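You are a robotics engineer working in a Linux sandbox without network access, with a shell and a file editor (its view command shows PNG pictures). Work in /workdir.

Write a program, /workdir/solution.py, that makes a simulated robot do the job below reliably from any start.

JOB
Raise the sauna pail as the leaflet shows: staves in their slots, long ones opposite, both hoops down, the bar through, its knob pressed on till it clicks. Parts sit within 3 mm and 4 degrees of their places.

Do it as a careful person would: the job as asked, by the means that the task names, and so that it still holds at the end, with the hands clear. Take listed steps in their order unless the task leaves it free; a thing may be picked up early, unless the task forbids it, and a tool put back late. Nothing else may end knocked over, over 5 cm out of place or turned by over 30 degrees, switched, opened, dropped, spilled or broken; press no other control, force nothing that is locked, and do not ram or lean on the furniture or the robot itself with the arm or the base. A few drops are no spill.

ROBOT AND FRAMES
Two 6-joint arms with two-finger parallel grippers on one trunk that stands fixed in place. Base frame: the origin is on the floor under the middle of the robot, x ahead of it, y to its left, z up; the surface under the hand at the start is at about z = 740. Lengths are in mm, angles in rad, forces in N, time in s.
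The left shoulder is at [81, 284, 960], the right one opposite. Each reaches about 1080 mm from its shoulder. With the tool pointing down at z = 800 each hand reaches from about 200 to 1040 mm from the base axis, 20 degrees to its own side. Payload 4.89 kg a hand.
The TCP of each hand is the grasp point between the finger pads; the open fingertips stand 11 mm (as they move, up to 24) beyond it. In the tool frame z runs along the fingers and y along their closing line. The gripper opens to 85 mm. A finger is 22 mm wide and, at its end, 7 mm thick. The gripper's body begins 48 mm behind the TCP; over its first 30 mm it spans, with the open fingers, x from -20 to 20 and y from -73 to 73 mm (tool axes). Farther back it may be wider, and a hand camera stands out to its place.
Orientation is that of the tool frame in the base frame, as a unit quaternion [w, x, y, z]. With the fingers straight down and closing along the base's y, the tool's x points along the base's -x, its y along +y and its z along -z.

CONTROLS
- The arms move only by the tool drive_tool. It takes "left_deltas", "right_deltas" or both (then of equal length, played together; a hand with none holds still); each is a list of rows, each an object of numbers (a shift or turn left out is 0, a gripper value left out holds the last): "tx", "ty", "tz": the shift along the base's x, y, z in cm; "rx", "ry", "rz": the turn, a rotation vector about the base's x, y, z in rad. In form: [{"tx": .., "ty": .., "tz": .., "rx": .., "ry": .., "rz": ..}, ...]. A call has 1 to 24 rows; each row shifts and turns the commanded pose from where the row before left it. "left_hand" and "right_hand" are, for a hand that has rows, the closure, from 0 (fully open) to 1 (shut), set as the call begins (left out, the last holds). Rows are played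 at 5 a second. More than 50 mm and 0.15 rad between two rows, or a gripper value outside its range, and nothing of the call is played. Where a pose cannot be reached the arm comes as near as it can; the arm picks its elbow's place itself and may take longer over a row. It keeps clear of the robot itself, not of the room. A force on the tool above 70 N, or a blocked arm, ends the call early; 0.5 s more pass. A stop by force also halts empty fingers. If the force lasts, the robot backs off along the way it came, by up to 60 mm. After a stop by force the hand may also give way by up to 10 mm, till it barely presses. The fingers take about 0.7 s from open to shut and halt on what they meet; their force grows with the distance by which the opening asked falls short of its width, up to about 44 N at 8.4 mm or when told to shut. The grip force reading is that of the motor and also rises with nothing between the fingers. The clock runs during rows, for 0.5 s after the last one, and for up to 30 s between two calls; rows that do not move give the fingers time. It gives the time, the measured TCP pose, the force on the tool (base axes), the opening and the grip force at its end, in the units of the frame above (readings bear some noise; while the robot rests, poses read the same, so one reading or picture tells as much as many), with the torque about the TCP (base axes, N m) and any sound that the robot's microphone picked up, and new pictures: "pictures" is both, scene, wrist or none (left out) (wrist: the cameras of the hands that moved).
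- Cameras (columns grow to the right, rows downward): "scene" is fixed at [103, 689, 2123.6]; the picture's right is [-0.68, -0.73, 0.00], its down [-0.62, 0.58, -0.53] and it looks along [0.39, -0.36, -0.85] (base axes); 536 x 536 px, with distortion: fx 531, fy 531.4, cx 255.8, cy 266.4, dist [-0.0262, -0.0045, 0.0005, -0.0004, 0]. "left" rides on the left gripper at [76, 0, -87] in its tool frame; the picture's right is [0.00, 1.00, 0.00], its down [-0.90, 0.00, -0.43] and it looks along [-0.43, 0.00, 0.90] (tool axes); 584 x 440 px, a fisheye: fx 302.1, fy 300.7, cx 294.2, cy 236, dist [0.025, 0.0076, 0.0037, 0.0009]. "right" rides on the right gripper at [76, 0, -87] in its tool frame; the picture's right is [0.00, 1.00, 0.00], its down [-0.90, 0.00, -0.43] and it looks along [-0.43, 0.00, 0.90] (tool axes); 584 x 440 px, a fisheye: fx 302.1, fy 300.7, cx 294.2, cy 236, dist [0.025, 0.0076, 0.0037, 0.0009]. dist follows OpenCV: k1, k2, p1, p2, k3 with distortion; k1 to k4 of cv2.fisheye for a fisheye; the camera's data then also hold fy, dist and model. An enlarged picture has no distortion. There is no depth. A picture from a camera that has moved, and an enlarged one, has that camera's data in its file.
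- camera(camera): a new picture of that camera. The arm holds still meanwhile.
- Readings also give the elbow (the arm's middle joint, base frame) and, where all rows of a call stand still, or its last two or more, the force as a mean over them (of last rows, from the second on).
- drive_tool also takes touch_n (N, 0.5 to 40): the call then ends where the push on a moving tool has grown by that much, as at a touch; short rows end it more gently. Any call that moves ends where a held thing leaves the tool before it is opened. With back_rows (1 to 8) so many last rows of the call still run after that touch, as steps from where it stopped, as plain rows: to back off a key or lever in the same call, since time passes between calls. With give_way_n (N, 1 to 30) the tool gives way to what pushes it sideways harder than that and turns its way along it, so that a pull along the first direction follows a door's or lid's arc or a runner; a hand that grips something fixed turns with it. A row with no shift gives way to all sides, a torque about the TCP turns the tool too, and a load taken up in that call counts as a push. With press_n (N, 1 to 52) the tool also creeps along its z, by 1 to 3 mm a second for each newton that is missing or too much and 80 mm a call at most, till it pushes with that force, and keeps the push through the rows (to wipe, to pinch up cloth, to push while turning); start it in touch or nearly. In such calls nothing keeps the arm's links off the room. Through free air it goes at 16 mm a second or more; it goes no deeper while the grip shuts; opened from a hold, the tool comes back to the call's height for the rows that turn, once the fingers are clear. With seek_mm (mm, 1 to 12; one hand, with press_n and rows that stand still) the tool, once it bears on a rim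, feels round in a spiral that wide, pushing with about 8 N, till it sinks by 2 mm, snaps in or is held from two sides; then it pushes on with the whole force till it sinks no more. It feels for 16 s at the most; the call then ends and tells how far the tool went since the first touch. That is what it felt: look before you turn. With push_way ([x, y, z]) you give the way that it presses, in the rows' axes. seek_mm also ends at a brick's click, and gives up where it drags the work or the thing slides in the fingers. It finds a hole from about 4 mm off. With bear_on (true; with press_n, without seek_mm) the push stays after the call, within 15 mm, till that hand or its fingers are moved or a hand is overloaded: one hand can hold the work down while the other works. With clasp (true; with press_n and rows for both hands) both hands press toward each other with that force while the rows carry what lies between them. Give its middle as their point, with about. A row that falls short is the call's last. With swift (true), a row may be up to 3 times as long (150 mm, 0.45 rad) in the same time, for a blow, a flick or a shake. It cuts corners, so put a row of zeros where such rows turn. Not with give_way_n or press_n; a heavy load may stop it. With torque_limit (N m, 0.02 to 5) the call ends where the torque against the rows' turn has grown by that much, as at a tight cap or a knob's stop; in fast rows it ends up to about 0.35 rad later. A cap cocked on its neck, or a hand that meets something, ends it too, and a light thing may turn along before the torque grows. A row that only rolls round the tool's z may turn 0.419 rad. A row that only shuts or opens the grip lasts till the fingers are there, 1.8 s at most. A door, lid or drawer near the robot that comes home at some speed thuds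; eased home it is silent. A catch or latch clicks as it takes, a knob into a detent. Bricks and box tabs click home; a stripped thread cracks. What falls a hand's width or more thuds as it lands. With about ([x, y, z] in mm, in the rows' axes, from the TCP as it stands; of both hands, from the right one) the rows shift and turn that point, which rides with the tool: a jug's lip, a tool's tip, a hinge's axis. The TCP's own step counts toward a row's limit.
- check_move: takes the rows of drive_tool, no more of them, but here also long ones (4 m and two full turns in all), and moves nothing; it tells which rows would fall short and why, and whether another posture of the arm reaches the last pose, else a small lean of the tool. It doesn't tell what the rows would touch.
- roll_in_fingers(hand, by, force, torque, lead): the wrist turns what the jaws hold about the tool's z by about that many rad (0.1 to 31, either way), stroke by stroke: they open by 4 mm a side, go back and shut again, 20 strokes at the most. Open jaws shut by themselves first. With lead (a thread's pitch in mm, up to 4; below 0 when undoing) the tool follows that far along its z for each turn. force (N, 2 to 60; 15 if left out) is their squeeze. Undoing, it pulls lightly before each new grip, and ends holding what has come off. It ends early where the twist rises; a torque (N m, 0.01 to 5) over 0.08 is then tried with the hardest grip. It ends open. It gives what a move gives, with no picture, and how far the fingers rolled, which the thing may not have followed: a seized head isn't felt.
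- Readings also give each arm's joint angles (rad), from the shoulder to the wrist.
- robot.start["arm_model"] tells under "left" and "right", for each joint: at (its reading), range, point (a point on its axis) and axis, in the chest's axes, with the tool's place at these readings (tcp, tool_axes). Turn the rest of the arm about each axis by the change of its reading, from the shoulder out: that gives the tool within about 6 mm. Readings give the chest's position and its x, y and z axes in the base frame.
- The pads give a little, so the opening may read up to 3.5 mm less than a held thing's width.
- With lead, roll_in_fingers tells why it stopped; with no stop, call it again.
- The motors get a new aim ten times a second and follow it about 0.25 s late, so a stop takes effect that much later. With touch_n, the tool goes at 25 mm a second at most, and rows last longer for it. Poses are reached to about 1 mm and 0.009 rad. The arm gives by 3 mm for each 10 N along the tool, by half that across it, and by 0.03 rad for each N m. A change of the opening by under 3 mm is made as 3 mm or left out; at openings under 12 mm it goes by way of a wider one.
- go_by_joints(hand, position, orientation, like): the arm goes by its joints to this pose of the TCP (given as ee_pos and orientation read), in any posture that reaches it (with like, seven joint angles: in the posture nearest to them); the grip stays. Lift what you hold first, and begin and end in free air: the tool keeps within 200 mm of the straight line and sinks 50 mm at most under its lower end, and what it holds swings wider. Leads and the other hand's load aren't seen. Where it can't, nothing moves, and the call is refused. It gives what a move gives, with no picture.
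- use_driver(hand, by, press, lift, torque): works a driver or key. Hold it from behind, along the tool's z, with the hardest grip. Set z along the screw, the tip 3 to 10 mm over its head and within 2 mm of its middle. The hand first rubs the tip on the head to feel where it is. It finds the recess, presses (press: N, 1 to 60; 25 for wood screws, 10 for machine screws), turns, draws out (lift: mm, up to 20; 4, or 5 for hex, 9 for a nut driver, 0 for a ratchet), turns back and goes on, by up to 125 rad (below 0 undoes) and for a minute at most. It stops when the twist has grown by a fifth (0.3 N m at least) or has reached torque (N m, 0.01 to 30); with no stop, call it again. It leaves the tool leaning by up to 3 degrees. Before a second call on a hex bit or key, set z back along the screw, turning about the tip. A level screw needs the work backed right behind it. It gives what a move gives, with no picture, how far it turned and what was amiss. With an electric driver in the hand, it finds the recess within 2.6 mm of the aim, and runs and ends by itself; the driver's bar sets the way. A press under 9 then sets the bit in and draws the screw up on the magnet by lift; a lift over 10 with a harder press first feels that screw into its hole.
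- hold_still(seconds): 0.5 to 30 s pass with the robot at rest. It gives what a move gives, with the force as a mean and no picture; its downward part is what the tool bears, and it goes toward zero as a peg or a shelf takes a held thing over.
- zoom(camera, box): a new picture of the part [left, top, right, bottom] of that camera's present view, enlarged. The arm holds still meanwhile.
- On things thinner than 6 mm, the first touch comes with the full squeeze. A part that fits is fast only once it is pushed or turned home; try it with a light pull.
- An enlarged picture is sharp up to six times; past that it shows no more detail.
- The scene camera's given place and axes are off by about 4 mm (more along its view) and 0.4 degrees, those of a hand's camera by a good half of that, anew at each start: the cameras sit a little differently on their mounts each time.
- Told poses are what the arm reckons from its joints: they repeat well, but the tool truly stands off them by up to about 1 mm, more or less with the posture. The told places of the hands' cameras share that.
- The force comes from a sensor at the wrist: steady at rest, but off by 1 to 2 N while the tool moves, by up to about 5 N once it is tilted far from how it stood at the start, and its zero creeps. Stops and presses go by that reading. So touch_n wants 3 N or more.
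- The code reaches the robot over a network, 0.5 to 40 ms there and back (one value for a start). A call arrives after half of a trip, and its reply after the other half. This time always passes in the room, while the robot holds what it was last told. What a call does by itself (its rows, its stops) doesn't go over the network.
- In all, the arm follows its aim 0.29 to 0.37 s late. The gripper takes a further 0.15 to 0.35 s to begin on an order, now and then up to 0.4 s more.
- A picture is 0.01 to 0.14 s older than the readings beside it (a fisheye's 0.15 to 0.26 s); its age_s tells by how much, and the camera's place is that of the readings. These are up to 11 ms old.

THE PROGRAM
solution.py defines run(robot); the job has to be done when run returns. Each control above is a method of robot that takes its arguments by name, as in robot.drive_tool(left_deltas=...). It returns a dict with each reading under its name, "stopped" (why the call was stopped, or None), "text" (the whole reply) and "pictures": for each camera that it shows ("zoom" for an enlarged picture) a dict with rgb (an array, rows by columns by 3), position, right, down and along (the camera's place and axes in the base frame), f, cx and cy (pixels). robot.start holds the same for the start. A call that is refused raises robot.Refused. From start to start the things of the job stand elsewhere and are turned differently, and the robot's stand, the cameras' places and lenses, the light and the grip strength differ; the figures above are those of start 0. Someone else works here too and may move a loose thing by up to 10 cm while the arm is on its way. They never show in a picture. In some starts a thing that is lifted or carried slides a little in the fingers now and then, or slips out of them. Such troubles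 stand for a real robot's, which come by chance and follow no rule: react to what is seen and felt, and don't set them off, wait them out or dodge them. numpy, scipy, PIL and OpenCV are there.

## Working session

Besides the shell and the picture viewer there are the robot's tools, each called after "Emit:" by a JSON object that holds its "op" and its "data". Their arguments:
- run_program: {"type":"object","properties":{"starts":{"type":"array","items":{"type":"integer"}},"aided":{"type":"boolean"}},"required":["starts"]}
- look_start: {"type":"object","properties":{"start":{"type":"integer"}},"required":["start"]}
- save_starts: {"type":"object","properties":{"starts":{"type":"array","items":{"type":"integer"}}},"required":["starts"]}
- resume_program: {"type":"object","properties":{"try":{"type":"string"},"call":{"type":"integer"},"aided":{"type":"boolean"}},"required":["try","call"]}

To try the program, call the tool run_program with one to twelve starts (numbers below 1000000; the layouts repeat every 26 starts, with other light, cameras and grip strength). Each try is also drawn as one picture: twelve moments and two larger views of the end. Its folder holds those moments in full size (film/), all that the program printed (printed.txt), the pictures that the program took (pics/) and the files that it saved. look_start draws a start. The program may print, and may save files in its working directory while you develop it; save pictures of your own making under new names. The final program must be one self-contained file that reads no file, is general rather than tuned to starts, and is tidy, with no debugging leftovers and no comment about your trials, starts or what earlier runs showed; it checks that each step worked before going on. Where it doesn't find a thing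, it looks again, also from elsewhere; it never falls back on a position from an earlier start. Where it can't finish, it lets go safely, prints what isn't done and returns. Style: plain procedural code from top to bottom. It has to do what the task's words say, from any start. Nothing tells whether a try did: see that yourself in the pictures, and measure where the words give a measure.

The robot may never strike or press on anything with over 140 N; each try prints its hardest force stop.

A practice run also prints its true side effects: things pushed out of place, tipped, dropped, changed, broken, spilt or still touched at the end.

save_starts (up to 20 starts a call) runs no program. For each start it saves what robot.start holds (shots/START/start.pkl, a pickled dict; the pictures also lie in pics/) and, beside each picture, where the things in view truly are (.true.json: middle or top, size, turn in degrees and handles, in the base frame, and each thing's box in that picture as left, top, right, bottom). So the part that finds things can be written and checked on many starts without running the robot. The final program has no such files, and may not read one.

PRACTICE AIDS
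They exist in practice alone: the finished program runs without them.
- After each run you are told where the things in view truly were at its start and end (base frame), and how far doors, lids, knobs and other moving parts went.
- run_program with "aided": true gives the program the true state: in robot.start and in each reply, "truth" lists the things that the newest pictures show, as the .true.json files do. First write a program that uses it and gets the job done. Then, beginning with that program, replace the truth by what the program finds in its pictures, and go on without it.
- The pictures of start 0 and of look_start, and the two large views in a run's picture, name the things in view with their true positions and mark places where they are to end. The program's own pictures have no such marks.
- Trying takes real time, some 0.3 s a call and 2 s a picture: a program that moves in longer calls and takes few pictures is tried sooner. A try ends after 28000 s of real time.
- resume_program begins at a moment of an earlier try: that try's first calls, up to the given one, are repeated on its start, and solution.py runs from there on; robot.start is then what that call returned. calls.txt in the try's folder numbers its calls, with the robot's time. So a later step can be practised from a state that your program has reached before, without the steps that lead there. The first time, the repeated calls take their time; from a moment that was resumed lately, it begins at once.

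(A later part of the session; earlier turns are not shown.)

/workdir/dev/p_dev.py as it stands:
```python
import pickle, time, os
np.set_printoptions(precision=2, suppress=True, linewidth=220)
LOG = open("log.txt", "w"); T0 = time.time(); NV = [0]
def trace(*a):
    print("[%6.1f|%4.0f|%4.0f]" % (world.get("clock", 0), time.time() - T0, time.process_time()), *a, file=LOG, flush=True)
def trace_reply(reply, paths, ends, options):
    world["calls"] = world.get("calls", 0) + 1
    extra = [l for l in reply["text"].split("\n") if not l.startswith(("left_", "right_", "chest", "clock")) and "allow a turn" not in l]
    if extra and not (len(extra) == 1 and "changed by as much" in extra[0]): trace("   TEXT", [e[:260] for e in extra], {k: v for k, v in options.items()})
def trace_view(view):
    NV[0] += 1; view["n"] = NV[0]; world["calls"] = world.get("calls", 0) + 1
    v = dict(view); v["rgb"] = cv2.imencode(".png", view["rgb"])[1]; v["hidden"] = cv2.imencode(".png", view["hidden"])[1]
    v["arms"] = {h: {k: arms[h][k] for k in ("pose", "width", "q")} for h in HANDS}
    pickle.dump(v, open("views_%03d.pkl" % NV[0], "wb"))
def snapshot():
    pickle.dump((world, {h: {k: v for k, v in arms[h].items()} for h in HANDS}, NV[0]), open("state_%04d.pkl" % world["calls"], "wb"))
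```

```bash
cd /workdir; ls; ls dev; wc -l dev/p*.py solution.py; cat dev/build.sh; cat dev/e7.py
```

```text
__pycache__
dev
log.txt
pics
runs
shots
solution.py
start0
tmp
base.py
build.sh
e1.py
e2.py
e3.py
e4.py
e5.py
e6.py
e7.py
env.py
kin.py
load.py
mont.py
mv0.py
p0_head.py
p1_kin.py
p2_move.py
p3_cam.py
p4_fit.py
p5_find.py
p6_things.py
p7_plan.py
p8_stave.py
p_dev.py
t_base.py
t_find.py
t_hand.py
t_pick.py
t_things.py
vis.py
   103 dev/p0_head.py
   176 dev/p1_kin.py
   149 dev/p2_move.py
   115 dev/p3_cam.py
   127 dev/p4_fit.py
   368 dev/p5_find.py
   159 dev/p6_things.py
   247 dev/p7_plan.py
   422 dev/p8_stave.py
    16 dev/p_dev.py
  1890 solution.py
  3772 total
#!/bin/bash
# build.sh [main part]  -> development solution.py
cd /workdir/dev
cat p0_head.py p_dev.py p1_kin.py p2_move.py p3_cam.py p4_fit.py p5_find.py p6_things.py p7_plan.py p8_stave.py $(ls p9_rest.py 2>/dev/null) ${1:-p10_run.py} > ../solution.py
python3 -m py_compile ../solution.py
def run(robot):
    try:
        get_ready(robot)
        raise_staves(robot)
        snapshot()
        print("done", world["calls"])
    except Trouble as t:
        print("stopped", t, len(world["placed"]))
```

```bash
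cd /workdir/dev; cat p0_head.py p_dev.py p1_kin.py p2_move.py
```

```text
"""Raise the sauna pail: staves into the base, both hoops down, the bar through, the knob on.

Lengths are in mm, angles in rad. Poses are 4 x 4 matrices in the robot's base frame.
"""
import itertools

import cv2
import numpy as np
from scipy.spatial import ConvexHull
from scipy.spatial.transform import Rotation

cv2.setNumThreads(1)

EX, EY, EZ = np.eye(3)
HANDS = ("left", "right")
SIDE = {"left": 1.0, "right": -1.0}
OTHER = {"left": "right", "right": "left"}

# ---------------------------------------------------------------- sizes of the parts
TABLE = 740.0
BASE_HEIGHT, BASE_RADIUS = 24.0, 98.0
SLOTS, SLOT_RADIUS, SLOT_LENGTH, SLOT_WIDTH = 16, 84.0, 20.6, 8.6
PITCH = 2 * np.pi / SLOTS
# A stave's frame lies in its shoulder: x points out of the pail and z up the stave.
TENON, STEP, TOP = 14.0, 73.0, {"short": 109.0, "long": 179.0}
HOLE_HEIGHT, HOLE_RADIUS = 155.0, 7.5
# A hoop's frame lies in the middle of its foot. Sizes are inner radius, outer radius and height.
HOOP_SIZES = {"wide": (91.8, 95.8, 25.0), "narrow": (88.6, 92.5, 15.0)}
# The bar's frame lies under its head and z points to its tip; the knob's lies in its mouth and z points inward.
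BAR_RADIUS, BAR_LENGTH, HEAD_RADIUS, HEAD_LENGTH = 6.0, 188.0, 12.0, 18.0
KNOB_RADIUS, KNOB_LENGTH = 13.0, 20.0

# What the program knows at present, filled in as it goes.
arms = {}
world = {}


# ---------------------------------------------------------------- geometry
def unit(v):
    v = np.asarray(v, float)
    return v / (np.linalg.norm(v, axis=-1, keepdims=True) + 1e-12)


def heading(angle):
    return np.stack([np.cos(angle), np.sin(angle), np.zeros_like(angle)], -1)


def pose_of(p, R=None):
    p = np.asarray(p, float)
    R = np.eye(3) if R is None else R
    T = np.zeros(np.broadcast_shapes(p.shape[:-1], R.shape[:-2]) + (4, 4))
    T[..., :3, :3], T[..., :3, 3], T[..., 3, 3] = R, p, 1
    return T


def axes_from(z, y):
    """The rotation with this z axis whose y axis is nearest to y."""
    z, y = np.broadcast_arrays(unit(z), np.asarray(y, float))
    y = unit(y - z * (y * z).sum(-1, keepdims=True))
    return np.stack([np.cross(y, z), y, z], -1)


def rotation(vector):
    vector = np.asarray(vector, float)
    return Rotation.from_rotvec(vector.reshape(-1, 3)).as_matrix().reshape(vector.shape[:-1] + (3, 3))


def turn_between(A, B):
    """Rotation vector, in base axes, that takes pose A to pose B."""
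    R = B[..., :3, :3] @ np.swapaxes(A[..., :3, :3], -1, -2)
    return Rotation.from_matrix(R.reshape(-1, 3, 3)).as_rotvec().reshape(R.shape[:-2] + (3,))


def turned(vector, about=(0, 0, 0)):
    R = rotation(vector)
    return pose_of(np.asarray(about, float) - R @ np.asarray(about, float), R)


def shift(x=0.0, y=0.0, z=0.0):
    return pose_of(np.stack(np.broadcast_arrays(x, y, z), -1))


def invert(T):
    R = np.swapaxes(T[..., :3, :3], -1, -2)
    return pose_of(-(R @ T[..., :3, 3:])[..., 0], R)


def apply(T, points):
    points = np.asarray(points, float)
    if points.ndim == 1:
        return T[..., :3, :3] @ points + T[..., :3, 3]
    return points @ np.swapaxes(T[..., :3, :3], -1, -2) + T[..., None, :3, 3]


def length(v):
    return np.linalg.norm(v, axis=-1)


def grid(*values):
    """All combinations of the values, one flat array for each argument."""
    return [a.ravel() for a in np.meshgrid(*[np.asarray(v, float) for v in values], indexing="ij")]


import pickle, time, os
np.set_printoptions(precision=2, suppress=True, linewidth=220)
LOG = open("log.txt", "w"); T0 = time.time(); NV = [0]
def trace(*a):
    print("[%6.1f|%4.0f|%4.0f]" % (world.get("clock", 0), time.time() - T0, time.process_time()), *a, file=LOG, flush=True)
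def trace_reply(reply, paths, ends, options):
    world["calls"] = world.get("calls", 0) + 1
    extra = [l for l in reply["text"].split("\n") if not l.startswith(("left_", "right_", "chest", "clock")) and "allow a turn" not in l]
    if extra and not (len(extra) == 1 and "changed by as much" in extra[0]): trace("   TEXT", [e[:260] for e in extra], {k: v for k, v in options.items()})
def trace_view(view):
    NV[0] += 1; view["n"] = NV[0]; world["calls"] = world.get("calls", 0) + 1
    v = dict(view); v["rgb"] = cv2.imencode(".png", view["rgb"])[1]; v["hidden"] = cv2.imencode(".png", view["hidden"])[1]
    v["arms"] = {h: {k: arms[h][k] for k in ("pose", "width", "q")} for h in HANDS}
    pickle.dump(v, open("views_%03d.pkl" % NV[0], "wb"))
def snapshot():
    pickle.dump((world, {h: {k: v for k, v in arms[h].items()} for h in HANDS}, NV[0]), open("state_%04d.pkl" % world["calls"], "wb"))
# ---------------------------------------------------------------- the arms
UPPER_ARM, FOREARM, WRIST_LINK, TOOL_LENGTH, WRIST_OFFSET = 425.0, 392.0, 100.0, 242.05, 134.0
JOINT_LOW = np.array([-1.6, -0.7, 0.16, -1.08, 0.3, -2.98])
JOINT_HIGH = np.array([1.6, 1.9, 2.75, 4.68, 2.75, 2.98])
OPEN = 85.0
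CAMERA = pose_of([76, 0, -87], axes_from([-0.4302, 0, 0.9027], [-0.9027, 0, -0.4302]))


def forward(hand, q):
    """Tool poses, and the joints' places from the shoulder to the wrist, for joint angles q."""
    s, q = SIDE[hand], np.atleast_2d(q)
    out, across = heading(-s * q[:, 0]), heading(np.pi / 2 - s * q[:, 0])

    def lean(angle):
        return np.sin(angle)[:, None] * out + np.cos(angle)[:, None] * EZ

    pitch = q[:, 1] + q[:, 2] - q[:, 3]
    link, down, inward = lean(pitch + np.pi / 2), -lean(pitch), -s * across
    root = arms[hand]["root"]
    elbow = root + UPPER_ARM * lean(q[:, 1])
    wrist1 = elbow + FOREARM * lean(q[:, 1] + q[:, 2])
    wrist2 = wrist1 + WRIST_OFFSET * inward
    wrist3 = wrist2 + WRIST_LINK * link
    cos5, sin5 = np.cos(q[:, 4:5]), np.sin(q[:, 4:5])
    z = sin5 * down + cos5 * inward
    x = -link * np.cos(q[:, 5:]) - (s * sin5 * across + cos5 * down) * np.sin(q[:, 5:])
    joints = [root + 138 * inward, elbow + 138 * inward, elbow + 7 * inward, wrist1 + 7 * inward, wrist2, wrist3]
    return pose_of(wrist3 + TOOL_LENGTH * z, np.stack([x, np.cross(z, x), z], -1)), joints


def inverse(hand, T):
    """Joint angles, elbow up, for tool poses T; NaN where they are out of reach."""
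    s, T = SIDE[hand], np.reshape(T, (-1, 4, 4))
    x, z = T[:, :3, 0], T[:, :3, 2]
    wrist = T[:, :3, 3] - TOOL_LENGTH * z - arms[hand]["root"]
    with np.errstate(invalid="ignore", divide="ignore"):
        swing = np.arctan2(wrist[:, 1], wrist[:, 0]) + s * np.arcsin(WRIST_OFFSET / length(wrist[:, :2]))
        out, across = heading(swing), heading(swing + np.pi / 2)
        cos5 = -s * (z * across).sum(1, keepdims=True)
        sin5 = np.sqrt(1 - cos5 ** 2)
        down = (z + s * cos5 * across) / sin5
        pitch = np.arctan2(-(down * out).sum(1), -down[:, 2])
        link = np.cos(pitch)[:, None] * out - np.sin(pitch)[:, None] * EZ
        roll = np.arctan2(-(x * (s * sin5 * across + cos5 * down)).sum(1), -(x * link).sum(1))
        wrist = wrist - WRIST_LINK * link
        far, high = (wrist * out).sum(1), wrist[:, 2]
        bend = np.arccos((far ** 2 + high ** 2 - UPPER_ARM ** 2 - FOREARM ** 2) / (2 * UPPER_ARM * FOREARM))
        lift = np.arctan2(far, high) - np.arctan2(FOREARM * np.sin(bend), UPPER_ARM + FOREARM * np.cos(bend))
        nod = (lift + bend - pitch + 1.33) % (2 * np.pi) - 1.33
        return np.stack([-s * swing, lift, bend, nod, np.arccos(cos5[:, 0]), roll], -1)


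def within_limits(q):
    return ((q > JOINT_LOW) & (q < JOINT_HIGH)).all(-1)


def reaches(hand, *poses):
    """Whether the hand can pass through all these poses without unwinding a joint."""
    q = [inverse(hand, T) for T in poses]
    return np.all([within_limits(a) & (np.abs(a - q[0]).max(1) < 1.2) for a in q], 0)


def joint_cost(q, start):
    """Grows with the way from start to q, and near the ends of the joints' ranges."""
    room = np.minimum(q - JOINT_LOW, JOINT_HIGH - q)
    return length((q - start) * [1.5, 1.5, 1.2, 1, 1, 0.8]) + 4 * np.clip(0.25 - room, 0, None).sum(-1)


# ---------------------------------------------------------------- keeping clear
def fingertip(width):
    """How far the fingertips stand beyond the TCP at this opening."""
    return min(24.0, np.sqrt(57.15 ** 2 - (width / 2 - 5.2) ** 2) - 32.8)


def hand_balls(width):
    """The gripper as balls (x, y, z, radius) in the tool frame, the pads first."""
    tip, y = fingertip(width), width / 2
    parts = [grid(np.linspace(-7.5, 7.5, 5), [y + 3.5], tip - np.array([3.5, 8, 13, 19, 26, 33]), [3.5]),
             grid([-2.5, 2.5], [y + 7.5], tip - np.array([12, 19, 26, 33]), [4.8]),
             grid([-7, 0, 7], [y + 7, y + 19], [tip - 45], [7.5])]
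    elbow = np.array([61 + width / 8, -75])
    for t in np.linspace(0.25, 1, 4):
        outer = (1 - t) * np.array([y + 19, tip - 45]) + t * (elbow - [6, 0])
        inner = (1 - t) * np.array([y + 7, tip - 45]) + t * np.array([13, -72])
        parts += [grid([-7, 7], outer[:1], outer[1:], [8.5]), grid([-12, 0, 12], inner[:1], inner[1:], [7.5])]
    parts += [grid([-8, 0, 8], [7, 20], [-60], [12]), grid([0], [12, 36], [-78], [20]),
              grid([-42], [8], [-90, -114], [18])]
    half = np.concatenate([np.stack(part, -1) for part in parts])
    middle = [[0, 0, z, 41] for z in (-118, -148, -178, -208)] + [[0, 0, -240, 46], [0, 0, -268, 46]]
    middle += [[82, 0, -100, 24], [52, 0, -112, 14]]
    balls = np.concatenate([half, half * [1, -1, 1, 1], middle])
    return balls[np.argsort(balls[:, 3] > 3.5, kind="stable")]


def carried_balls(T, balls):
    placed = apply(T, balls[:, :3])
    return np.concatenate([placed, np.broadcast_to(balls[:, 3:], placed.shape[:-1] + (1,))], -1)


def link_balls(joints):
    """The arm up to its wrist as balls: upper arm, forearm and the wrist's housings."""
    links = [(0, 1, np.linspace(0, 1, 8), 66), (1, 2, [0.5, 1.1], 66), (2, 3, np.linspace(0.15, 0.9, 8), 48),
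             (3, 4, [-0.2, 0.1, 0.45, 0.75], 48), (4, 5, [-0.25, 0.1, 0.55], 48)]
    centres = [joints[a] + t * (joints[b] - joints[a]) for a, b, steps, _ in links for t in steps]
    radii = np.array([radius for _, _, steps, radius in links for _ in steps], float)
    centres = np.stack(centres, 1)
    return np.concatenate([centres, np.broadcast_to(radii[:, None], centres.shape[:-1] + (1,))], -1)


def tool_balls(hand):
    """Gripper and load in the tool frame, without the finest balls."""
    balls = hand_balls(arms[hand]["width"])
    tips = grid([0], np.array([-1, 1]) * (arms[hand]["width"] / 2 + 4), [-4, 12], [13])
    return np.concatenate([balls[balls[:, 3] > 8], np.stack(tips, -1), arms[hand]["load"]])


def arm_balls(hand, q):
    T, joints = forward(hand, q)
    return np.concatenate([link_balls(joints), carried_balls(T, tool_balls(hand))], 1)


def ball_gap(a, b):
    """Least gap between two sets of balls, for each of their leading indices."""
    a, b = a.astype(np.float32), b.astype(np.float32)
    square = ((a[..., :3] ** 2).sum(-1)[..., :, None] + (b[..., :3] ** 2).sum(-1)[..., None, :]
              - 2 * a[..., :3] @ np.swapaxes(b[..., :3], -1, -2))
    return (np.sqrt(np.maximum(square, 0)) - a[..., :, None, 3] - b[..., None, :, 3]).min((-1, -2))


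def box(T, low, high):
    """An obstacle between two corners in the frame T: its middle pose and half sizes."""
    low, high = np.array(low, float), np.array(high, float)
    return T @ pose_of((low + high) / 2), (high - low) / 2


def box_gaps(balls, boxes, far=30.0):
    """Gap of each ball to the nearest box, up to far."""
    flat = balls.reshape(-1, 4)
    gaps = np.full(len(flat), far)
    low, high = (flat[:, :3] - flat[:, 3:]).T.copy(), (flat[:, :3] + flat[:, 3:]).T.copy()
    lowest, highest = low.min(1, initial=np.inf), high.max(1, initial=-np.inf)
    for T, half in boxes:
        extent = np.abs(T[:3, :3]) @ half + far
        start, end = T[:3, 3] - extent, T[:3, 3] + extent
        if (lowest < end).all() and (highest > start).all():
            near = np.flatnonzero((low < end[:, None]).all(0) & (high > start[:, None]).all(0))
            d = np.abs((flat[near, :3] - T[:3, 3]) @ T[:3, :3]) - half
            gap = length(np.maximum(d, 0)) + np.minimum(d.max(1, initial=-np.inf), 0) - flat[near, 3]
            gaps[near] = np.minimum(gaps[near], gap)
    return gaps.reshape(balls.shape[:-1])


def hand_gap(T, width, boxes, far=6.0):
    """Least gap of the gripper at the tool poses T to the boxes, up to far."""
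    return box_gaps(carried_balls(T, hand_balls(width)), boxes, far).min(-1)


def room_gap(hand, q, boxes):
    """Least gap of the arm in postures q to the table, the boxes and itself."""
    balls = arm_balls(hand, q)
    gaps = np.minimum(box_gaps(balls, boxes), balls[..., 2] - balls[..., 3] - TABLE).min(1)
    return np.minimum(gaps, ball_gap(balls[:, :17], balls[:, 25:]) - 10)


def arm_gap(hand, q, other_q=None):
    """Least gap between the two arms; the other stands still unless its postures are given."""
    other = OTHER[hand]
    return ball_gap(arm_balls(hand, q), arm_balls(other, posture(other) if other_q is None else other_q))


def posture(hand):
    """Joint angles at the pose that the hand was last told."""
    q = inverse(hand, arms[hand]["aim"])[0]
    return q if np.abs(q - arms[hand]["q"]).max() < 0.3 else arms[hand]["q"]


# ---------------------------------------------------------------- moving
def read(reply):
    for hand in HANDS:
        w, x, y, z = reply[hand + "_orientation"]
        arms[hand].update(pose=pose_of(reply[hand + "_ee_pos"], Rotation.from_quat([x, y, z, w]).as_matrix()),
                          q=np.delete(reply[hand + "_joint angles"], 2), width=reply[hand + "_width"],
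                          force=np.array(reply[hand + "_ft_force"]), moment=np.array(reply[hand + "_moment"]))
    world["clock"] = reply["clock"]  #DEV
    return reply


def drive(robot, paths, widths=None, still=0, **options):
    """Plays a list of tool poses for each hand, then rows at rest. Returns the last reply."""
    count = max(len(path) for path in paths.values()) + still
    rows, ends = {}, {}
    for hand, path in paths.items():
        poses = np.array([arms[hand]["aim"]] + list(path))
        steps = np.zeros((count, 6))
        if len(path):
            steps[:len(path)] = np.hstack([np.diff(poses[:, :3, 3], axis=0) / 10, turn_between(poses[:-1], poses[1:])])
        rows[hand] = [dict(zip(("tx", "ty", "tz", "rx", "ry", "rz"), map(float, step))) for step in steps]
        ends[hand] = poses[-1]
    for hand, width in (widths or {}).items():
        options[hand + "_hand"] = float(np.clip(1 - width / OPEN, 0, 1))
    for first in range(0, count, 24):
        reply = read(robot.drive_tool(**{hand + "_deltas": rows[hand][first:first + 24] for hand in paths}, **options))
        trace_reply(reply, paths, ends, options)  #DEV
        if reply["stopped"]:
            break
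    for hand in paths:
        arm = arms[hand]
        give = 5 + 0.6 * length(arm["force"])
        astray = length((arm["pose"] - ends[hand])[:3, 3]) > give or length(turn_between(arm["pose"], ends[hand])) > 0.1
        arm["aim"] = arm["pose"] if reply["stopped"] or astray or "press_n" in options else ends[hand]
    return reply


def straight(start, end, step=30.0):
    way, turn = (end - start)[:3, 3], turn_between(start, end)
    count = int(np.ceil(max(length(way) / step, length(turn) / min(0.14, step / 100), 1)))
    t = np.arange(1, count + 1)[:, None] / count
    return pose_of(start[:3, 3] + t * way, rotation(t * turn) @ start[:3, :3])


def go(robot, hand, *poses, step=30.0, width=None, **options):
    """Moves the tool along straight lines through the poses."""
    corners = [arms[hand]["aim"]] + list(poses)
    path = np.concatenate([straight(a, b, step) for a, b in zip(corners, corners[1:])])
    return drive(robot, {hand: path}, None if width is None else {hand: width}, **options)


def set_width(robot, hand, width):
    drive(robot, {hand: []}, {hand: width}, still=1)
    return arms[hand]["width"]


def along_route(route, t):
    """Postures at the fractions t of a route through the postures given."""
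    route = np.array(route)
    way = np.append(0, np.cumsum(length(np.diff(route, axis=0) * [2.5, 2.5, 1.5, 1, 1, 1]) + 1e-6))
    return np.stack([np.interp(t * way[-1], way, joint) for joint in route.T], -1), way[-1]


def rest_pose(hand):
    return pose_of([540, 480 * SIDE[hand] + 0.4 * world["base"][1, 3], 1040], axes_from(-EZ, EY))


def find_route(hand, goal, boxes, mind_other=True):
    """Postures that lead clear of everything from where the hand is to the posture goal."""
    start = posture(hand)

    def gaps(q):
        gap = room_gap(hand, q, boxes)
        return np.minimum(gap, arm_gap(hand, q) - 25) if mind_other else gap

    def raised(q):
        T = forward(hand, q)[0][0]
        ways = [T @ shift(z=-50), shift(z=60) @ T, shift(-40, 0, 140) @ T, shift(-90, 80 * SIDE[hand], 100) @ T]
        return [[]] + [[a] for a in inverse(hand, np.array(ways)) if within_limits(a) and np.abs(a - q).max() < 1]

    middle = (start + goal) / 2
    rest = np.append(inverse(hand, rest_pose(hand))[0, :5], middle[5])
    middles = [[], [middle + [0, -0.2, 0, -0.2, 0, 0]], [middle + [0, -0.45, 0.1, -0.35, 0, 0]], [rest]]
    routes = [[start] + a + b + c + [goal] for a in raised(start) for b in middles for c in raised(goal)]
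    at_ends = gaps(np.array([start, goal]))
    for route in sorted(routes, key=lambda route: along_route(route, 0.0)[1]):
        way = along_route(route, 0.0)[1]
        t = np.linspace(0, 1, int(way / 0.07) + 3)
        wanted = np.minimum(15, np.minimum(at_ends[0] + 40 * way * t, at_ends[1] + 40 * way * (1 - t)) - 1)
        q = along_route(route, t)[0]
        if all((gaps(q[k::4]) >= wanted[k::4]).all() for k in (2, 0, 1, 3) if len(q) > k):
            return route
    return None


def route_rows(routes):
    """The routes as postures, one for each row, easing in and out."""
    for count in itertools.count(1):
        t = np.linspace(0, 1, count + 1)
        t = 0.5 * t + 0.25 * (1 - np.cos(np.pi * t))
        postures = {hand: along_route(route, t)[0] for hand, route in routes.items()}
        pace = 0.0
        for hand, q in postures.items():
            T = forward(hand, q)[0]
            step, turn = (65, 0.22) if len(arms[hand]["load"]) else (100, 0.33)
            pace = max(pace, length(np.diff(T[:, :3, 3], axis=0)).max() / step, np.abs(np.diff(q, axis=0)).max() / turn,
                       length(turn_between(T[:-1], T[1:])).max() / turn)
        if pace < 1:
            return postures


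def follow(robot, routes, goals, widths, still):
    paths = {hand: list(forward(hand, q[1:-1])[0]) + [goals[hand]] if len(q) > 2 else [goals[hand]]
             for hand, q in route_rows(routes).items()}
    widths = {hand: width for hand, width in widths.items() if hand in paths}
    reply = drive(robot, paths, widths, still=still, swift=True)
    return not reply["stopped"] and all(length((arms[hand]["pose"] - goals[hand])[:3, 3]) < 6 for hand in paths)


def travel(robot, goals, widths=None, still=1, boxes=None):
    """Takes one hand or both through free air to tool poses. Tells whether they got there."""
    widths, boxes = widths or {}, obstacles() if boxes is None else boxes
    ends = {hand: inverse(hand, T)[0] for hand, T in goals.items()}
    if len(goals) == 2:
        routes = {hand: find_route(hand, ends[hand], boxes, mind_other=False) for hand in HANDS}
        if all(routes.values()):
            q = route_rows(routes)
            gaps = arm_gap("left", q["left"], q["right"])
            if gaps.min() > min(45, gaps[0] - 2, gaps[-1] - 2):
                return follow(robot, routes, goals, widths, still)
        for hand in HANDS:
            route = find_route(hand, ends[hand], boxes)
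            if route and arm_gap(hand, ends[hand])[0] > 25:
                rest = {OTHER[hand]: goals[OTHER[hand]]}
                return follow(robot, {hand: route}, goals, widths, 0) and travel(robot, rest, widths, still, boxes)
    for hand in goals:
        other = OTHER[hand]
        route = find_route(hand, ends[hand], boxes) if arm_gap(hand, ends[hand])[0] > 15 else None
        if route is None:
            aside = find_route(other, inverse(other, rest_pose(other))[0], boxes)
            if aside:
                follow(robot, {other: aside}, {other: rest_pose(other)}, {}, 0)
            route = find_route(hand, ends[hand], boxes)
        if route is None or not follow(robot, {hand: route}, goals, widths, still):
            trace("travel failed", hand, route is None, goals[hand][:3, 3], ends[hand])  #DEV
            return False
    return True
```

```bash
cd /workdir/dev; cat p3_cam.py p4_fit.py
```

```text
# ---------------------------------------------------------------- cameras
def make_view(picture, camera):
    """A picture with its camera's pose as told; the mount's error is added by camera_pose."""
    axes = np.stack([picture["right"], picture["down"], picture["along"]], -1)
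    return {"rgb": np.asarray(picture["rgb"]), "camera": camera,
            "told": pose_of(picture["position"], Rotation.from_matrix(axes).as_matrix()),
            "focal": np.array([picture["f"], picture.get("fy", picture["f"])]),
            "centre": np.array([picture["cx"], picture["cy"]]),
            "model": picture.get("model"), "dist": picture.get("dist")}


def camera_pose(view):
    return view["told"] @ world["mount"].get(view["camera"], np.eye(4))


def to_pixels(view, d):
    """Pixels of points given in the camera's own axes."""
    if view["model"] == "fisheye":
        r = np.hypot(d[..., 0], d[..., 1]) + 1e-9
        t = np.arctan2(r, d[..., 2])
        bent = t * np.polyval(np.append(view["dist"][::-1], 1), t * t)
        xy = d[..., :2] * (bent / r)[..., None]
    else:
        xy = d[..., :2] / np.maximum(d[..., 2:], 1e-3)
        if view["model"]:
            r2 = np.minimum((xy * xy).sum(-1, keepdims=True), 2)
            xy = xy * (1 + view["dist"][0] * r2 + view["dist"][1] * r2 * r2)
    return xy * view["focal"] + view["centre"]


def project(view, points):
    T = camera_pose(view)
    return to_pixels(view, (points - T[:3, 3]) @ T[:3, :3])


def in_picture(view, uv, margin=2):
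    height, width = view["rgb"].shape[:2]
    return ((uv[..., 0] > margin) & (uv[..., 0] < width - 1 - margin)
            & (uv[..., 1] > margin) & (uv[..., 1] < height - 1 - margin))


def sample(image, uv, border=cv2.BORDER_REPLICATE):
    """The image's values at the pixels uv, of any shape."""
    flat = np.clip(uv, -9, 9999).reshape(-1, 2).astype(np.float32)
    padded = np.zeros((len(flat) // 1024 + 1, 1024, 2), np.float32)
    padded.reshape(-1, 2)[:len(flat)] = flat
    values = cv2.remap(image, padded, None, cv2.INTER_LINEAR, borderMode=border)
    return values.reshape((-1,) + image.shape[2:])[:len(flat)].reshape(uv.shape[:-1] + image.shape[2:])


def level_grid(low, high, z, step):
    """Points of a level plane; rows run along x and columns along y."""
    x, y = np.meshgrid(np.arange(low[0], high[0], step), np.arange(low[1], high[1], step), indexing="ij")
    return np.stack([x, y, np.full_like(x, z, dtype=float)], -1)


def arm_mask(view):
    """Which pixels of the view the robot's own arms may cover."""
    mask = np.zeros(view["rgb"].shape[:2], np.uint8)
    to_camera = invert(camera_pose(view))
    for hand in HANDS:
        balls = carried_balls(arms[hand]["pose"], hand_balls(arms[hand]["width"]))
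        if hand == view["camera"]:
            balls = balls[apply(to_camera, balls[:, :3])[:, 2] > balls[:, 3] + 12]
        else:
            balls = np.concatenate([balls, link_balls(forward(hand, arms[hand]["q"])[1])[0]])
        d = apply(to_camera, balls[:, :3])
        ahead = d[:, 2] > np.maximum(balls[:, 3], 0.25 * length(d))
        spin = np.linspace(0, 2 * np.pi, 12, endpoint=False)
        for centre, radius in zip(d[ahead], balls[ahead, 3] + 1):
            rim = centre + radius * heading(spin) @ axes_from(centre, EY).T
            cv2.fillConvexPoly(mask, np.clip(to_pixels(view, rim), -4000, 4000).astype(np.int32), 1)
    return mask


def take_view(robot, hand, points=None):
    """A picture of the hand's camera, enlarged to the points if there are any."""
    if points is None:
        view = make_view(robot.camera(camera=hand)["pictures"][hand], hand)
    else:
        lens = arms[hand]["lens"]
        uv = to_pixels(lens, apply(invert(arms[hand]["pose"] @ CAMERA), points))
        size = np.array(lens["rgb"].shape[1::-1])
        low = np.clip(uv.min(0) - 3, 0, size - 40)
        high = np.clip(uv.max(0) + 3, low + 39, size)
        view = make_view(robot.zoom(camera=hand, box=[int(v) for v in (*low, *high)])["pictures"]["zoom"], hand)
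    view["hidden"] = arm_mask(view)
    trace_view(view)  #DEV
    return view


def around(centre, radius):
    """Points on a level circle, to enlarge a picture to."""
    return centre + radius * heading(np.linspace(0, 2 * np.pi, 8, endpoint=False))


def look_pose(hand, target, eye, start=None, other_q=None):
    """A tool pose that has the camera near eye and the target in view, clear of the fingers."""
    start = posture(hand) if start is None else start
    nearer = unit((arms[hand]["root"] - eye) * [1, 1, 0])
    spin, above, back = grid(np.arange(16) * np.pi / 8, [0.2, 0.34, 0.48], [0, 35, 70, 110, 160, 220, 300])
    eyes = eye + back[:, None] * nearer
    sight = apply(pose_of(0 * EX, CAMERA[:3, :3]), np.stack([0 * above, -np.sin(above), np.cos(above)], -1))
    R = axes_from(target - eyes, EX) @ rotation(spin[:, None] * EZ) @ np.swapaxes(axes_from(sight, EY), 1, 2)
    T = pose_of(eyes - R @ CAMERA[:3, 3], R)
    q = inverse(hand, T)
    cost = np.where(within_limits(q), joint_cost(q, start) + back / 30 + 2 * np.abs(above - 0.34), np.inf)
    boxes = obstacles()
    for k in np.argsort(cost)[:80]:
        if (np.isfinite(cost[k]) and room_gap(hand, q[k], boxes)[0] > 15
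                and (other_q is None or arm_gap(hand, q[k], other_q)[0] > 50)):
            return T[k]
    return None


# ---------------------------------------------------------------- fitting edges to pictures
def edge_hits(view, points, tangents, reach, sign=0):
    """Looks across model edges, up to reach pixels, for the picture's edges.

    Gives the pixels found, the edges' normals and a weight for each. A sign from 0 to 1 tells how
    strongly edges are favoured that get redder towards their normal.
    """
    uv = project(view, points)
    along = unit(project(view, points + 0.5 * tangents) - uv)
    normal = np.stack([-along[:, 1], along[:, 0]], -1)
    spacing = max(1.0, reach / 14)
    offsets = spacing * np.arange(-int(reach / spacing) - 2, int(reach / spacing) + 3)
    spots = (uv[:, None, None] + offsets[None, :, None, None] * normal[:, None, None]
             + np.array([-3, -1, 1, 3])[None, None, :, None] * along[:, None, None])
    colours = sample(view["rgb"], spots).astype(np.float32).mean(2)
    change = (colours[:, 2:] - colours[:, :-2]) / (colours[:, 2:] + colours[:, :-2] + 60).mean(2, keepdims=True)
    sign = np.reshape(sign, (-1, 1))
    strength = length(change) * (1 - 0.85 * np.abs(sign) * (sign * change[..., 0] < 0))
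    middle, offsets = strength[:, 1:-1], offsets[2:-2]
    peak = (middle >= strength[:, :-2]) & (middle >= strength[:, 2:]) & (middle > 0.02)
    merit = peak * np.sqrt(np.clip(middle, 0, 0.25)) * np.exp(-0.5 * (offsets / (0.7 * reach)) ** 2)
    best, rows = merit.argmax(1), np.arange(len(uv))
    before, top, after = (strength[rows, best + k] for k in range(3))
    found = uv + normal * (offsets[best] + spacing * np.clip(
        0.5 * (after - before) / np.maximum(2 * top - before - after, 1e-6), -0.5, 0.5))[:, None]
    usable = (merit[rows, best] > 0) & in_picture(view, found, 4) & (sample(view["hidden"], found) == 0)
    return found, normal, usable * np.clip(top / 0.1, 0, 1)


def solve(misses, weights, start, spread, tolerance, rounds=3):
    """Robust least squares; spread tells how far each value is expected to lie from zero."""
    x, size = start.copy(), np.minimum(spread, 1.0) * 1e-3
    for k in range(rounds):
        miss = misses(x)
        if k == 0:
            slopes = np.stack([(misses(x + step) - miss) / step.sum() for step in np.diag(size)], -1)
        w = weights / (1 + (miss / tolerance) ** 2) ** 2
        x += np.linalg.solve(slopes.T @ (w[:, None] * slopes) + np.diag(spread ** -2.0),
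                             -slopes.T @ (w * miss) - x / spread ** 2)
    return x


def nudge(x):
    """The pose change of three shifts and a rotation vector."""
    return pose_of(x[:3], rotation(x[3:6]))


def scale_of(view, point):
    """Pixels for each mm at a point."""
    d = apply(invert(camera_pose(view)), point)
    return view["focal"][0] / max(length(d) if view["model"] == "fisheye" else d[2], 20)


def outline(corners, spacing, closed=True):
    """Points and tangents along the sides of a polygon."""
    corners = np.array(corners, float)
    points, tangents = [], []
    for a, b in zip(corners if closed else corners[:-1], np.roll(corners, -1, 0)):
        count = max(1, int(round(length(b - a) / spacing)))
        points.append(a + (np.arange(count)[:, None] + 0.5) / count * (b - a))
        tangents.append(np.tile(unit(b - a), (count, 1)))
    return np.concatenate(points), np.concatenate(tangents)


def slot_frame(k):
    """Slot k in the base's frame: x points outward."""
    return turned(EZ * k * PITCH) @ shift(x=SLOT_RADIUS)


def slot_edges(frames):
    a, b = SLOT_WIDTH / 2, SLOT_LENGTH / 2
    points, tangents = outline([(a, b, 0), (-a, b, 0), (-a, -b, 0), (a, -b, 0)], 4.5)
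    return (np.concatenate([apply(T, points) for T in frames]),
            np.concatenate([tangents @ T[:3, :3].T for T in frames]))


# ---------------------------------------------------------------- the base and the cameras' mounts
def spot_base(view):
    """How clearly the view shows a ring of slots, and the ring's pose."""
    step = 2.0
    points = level_grid((400, -450), (1100, 450), TABLE + BASE_HEIGHT, step)
    red = sample(view["rgb"], project(view, points), cv2.BORDER_CONSTANT)[..., 0].astype(np.float32)
    wood = cv2.morphologyEx(red, cv2.MORPH_CLOSE, np.ones((9, 9)))
    dark = np.clip((wood - red) / (wood + 40), 0, 0.5)
    x, y = np.meshgrid(*2 * [np.arange(-46, 47) * step], indexing="ij")
    ring = np.exp(-0.5 * ((np.hypot(x, y) - SLOT_RADIUS) / 3.5) ** 2)
    wave = ring * np.exp(1j * SLOTS * np.arctan2(y, x)) / ring.sum()
    answer = cv2.filter2D(dark, -1, wave.real) + 1j * cv2.filter2D(dark, -1, wave.imag)
    best = np.unravel_index(np.abs(answer).argmax(), answer.shape)
    return np.abs(answer[best]), pose_of(points[best], rotation(EZ * np.angle(answer[best]) / SLOTS))


def fit_mount(hand, views):
    """Fits the camera's mounting error and the base's pose to views of the slots."""
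    points, tangents = slot_edges([slot_frame(k) for k in range(SLOTS)])
    spots = [spot_base(view)[1] for view in views]
    start = spots[int(np.argsort([length((T - world["base"])[:3, 3]) for T in spots])[len(spots) // 2])]
    hits = []
    for view, T in zip(views, spots):
        for reach in (2.5, 1.2, 0.6):
            scale = scale_of(view, T[:3, 3])
            found, normal, weight = edge_hits(view, apply(T, points), tangents @ T[:3, :3].T, reach * scale + 1, 1)

            def misses(x):
                return ((project(view, apply(T @ nudge(x), points)) - found) * normal).sum(1) / scale

            T = T @ nudge(solve(misses, 9 * weight, np.zeros(6), np.array([5, 5, 5, 0.02, 0.02, 0.02]), reach / 2))
        weight = weight * (np.abs(misses(np.zeros(6))) < 0.4)
        trace("slots", hand, round(weight.mean(), 2), T[:3, 3], np.abs(misses(np.zeros(6)))[weight > 0].mean())  #DEV
        if weight.mean() > 0.25 and length((T - start)[:3, 3]) < 15:
            hits.append((view, found, normal, weight, scale))
    if len(hits) < 3:
        return None

    def misses(x):
        placed = apply(start @ nudge(x[6:]), points)
        return np.concatenate([((to_pixels(view, apply(invert(view["told"] @ nudge(x)), placed)) - found)
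                                * normal).sum(1) / scale for view, found, normal, _, scale in hits])

    x, spread = np.zeros(12), np.array([2.5, 2.5, 2.5, 0.005, 0.005, 0.005, 9, 9, 0.7, 0.002, 0.002, 0.03])
    for tolerance in (20, 5, 2):
        x = solve(misses, 0.25 * np.concatenate([hit[3] for hit in hits]), x, spread, tolerance)
    world["mount"][hand] = nudge(x)
    w = np.concatenate([hit[3] for hit in hits]); trace("mount", hand, x[:3], x[3:6] * 1000, (start @ nudge(x[6:]))[:3, 3], x[9:] * 1000, "rms", np.sqrt((misses(x) ** 2 * w).sum() / w.sum()))  #DEV
    return start @ nudge(x[6:])
```

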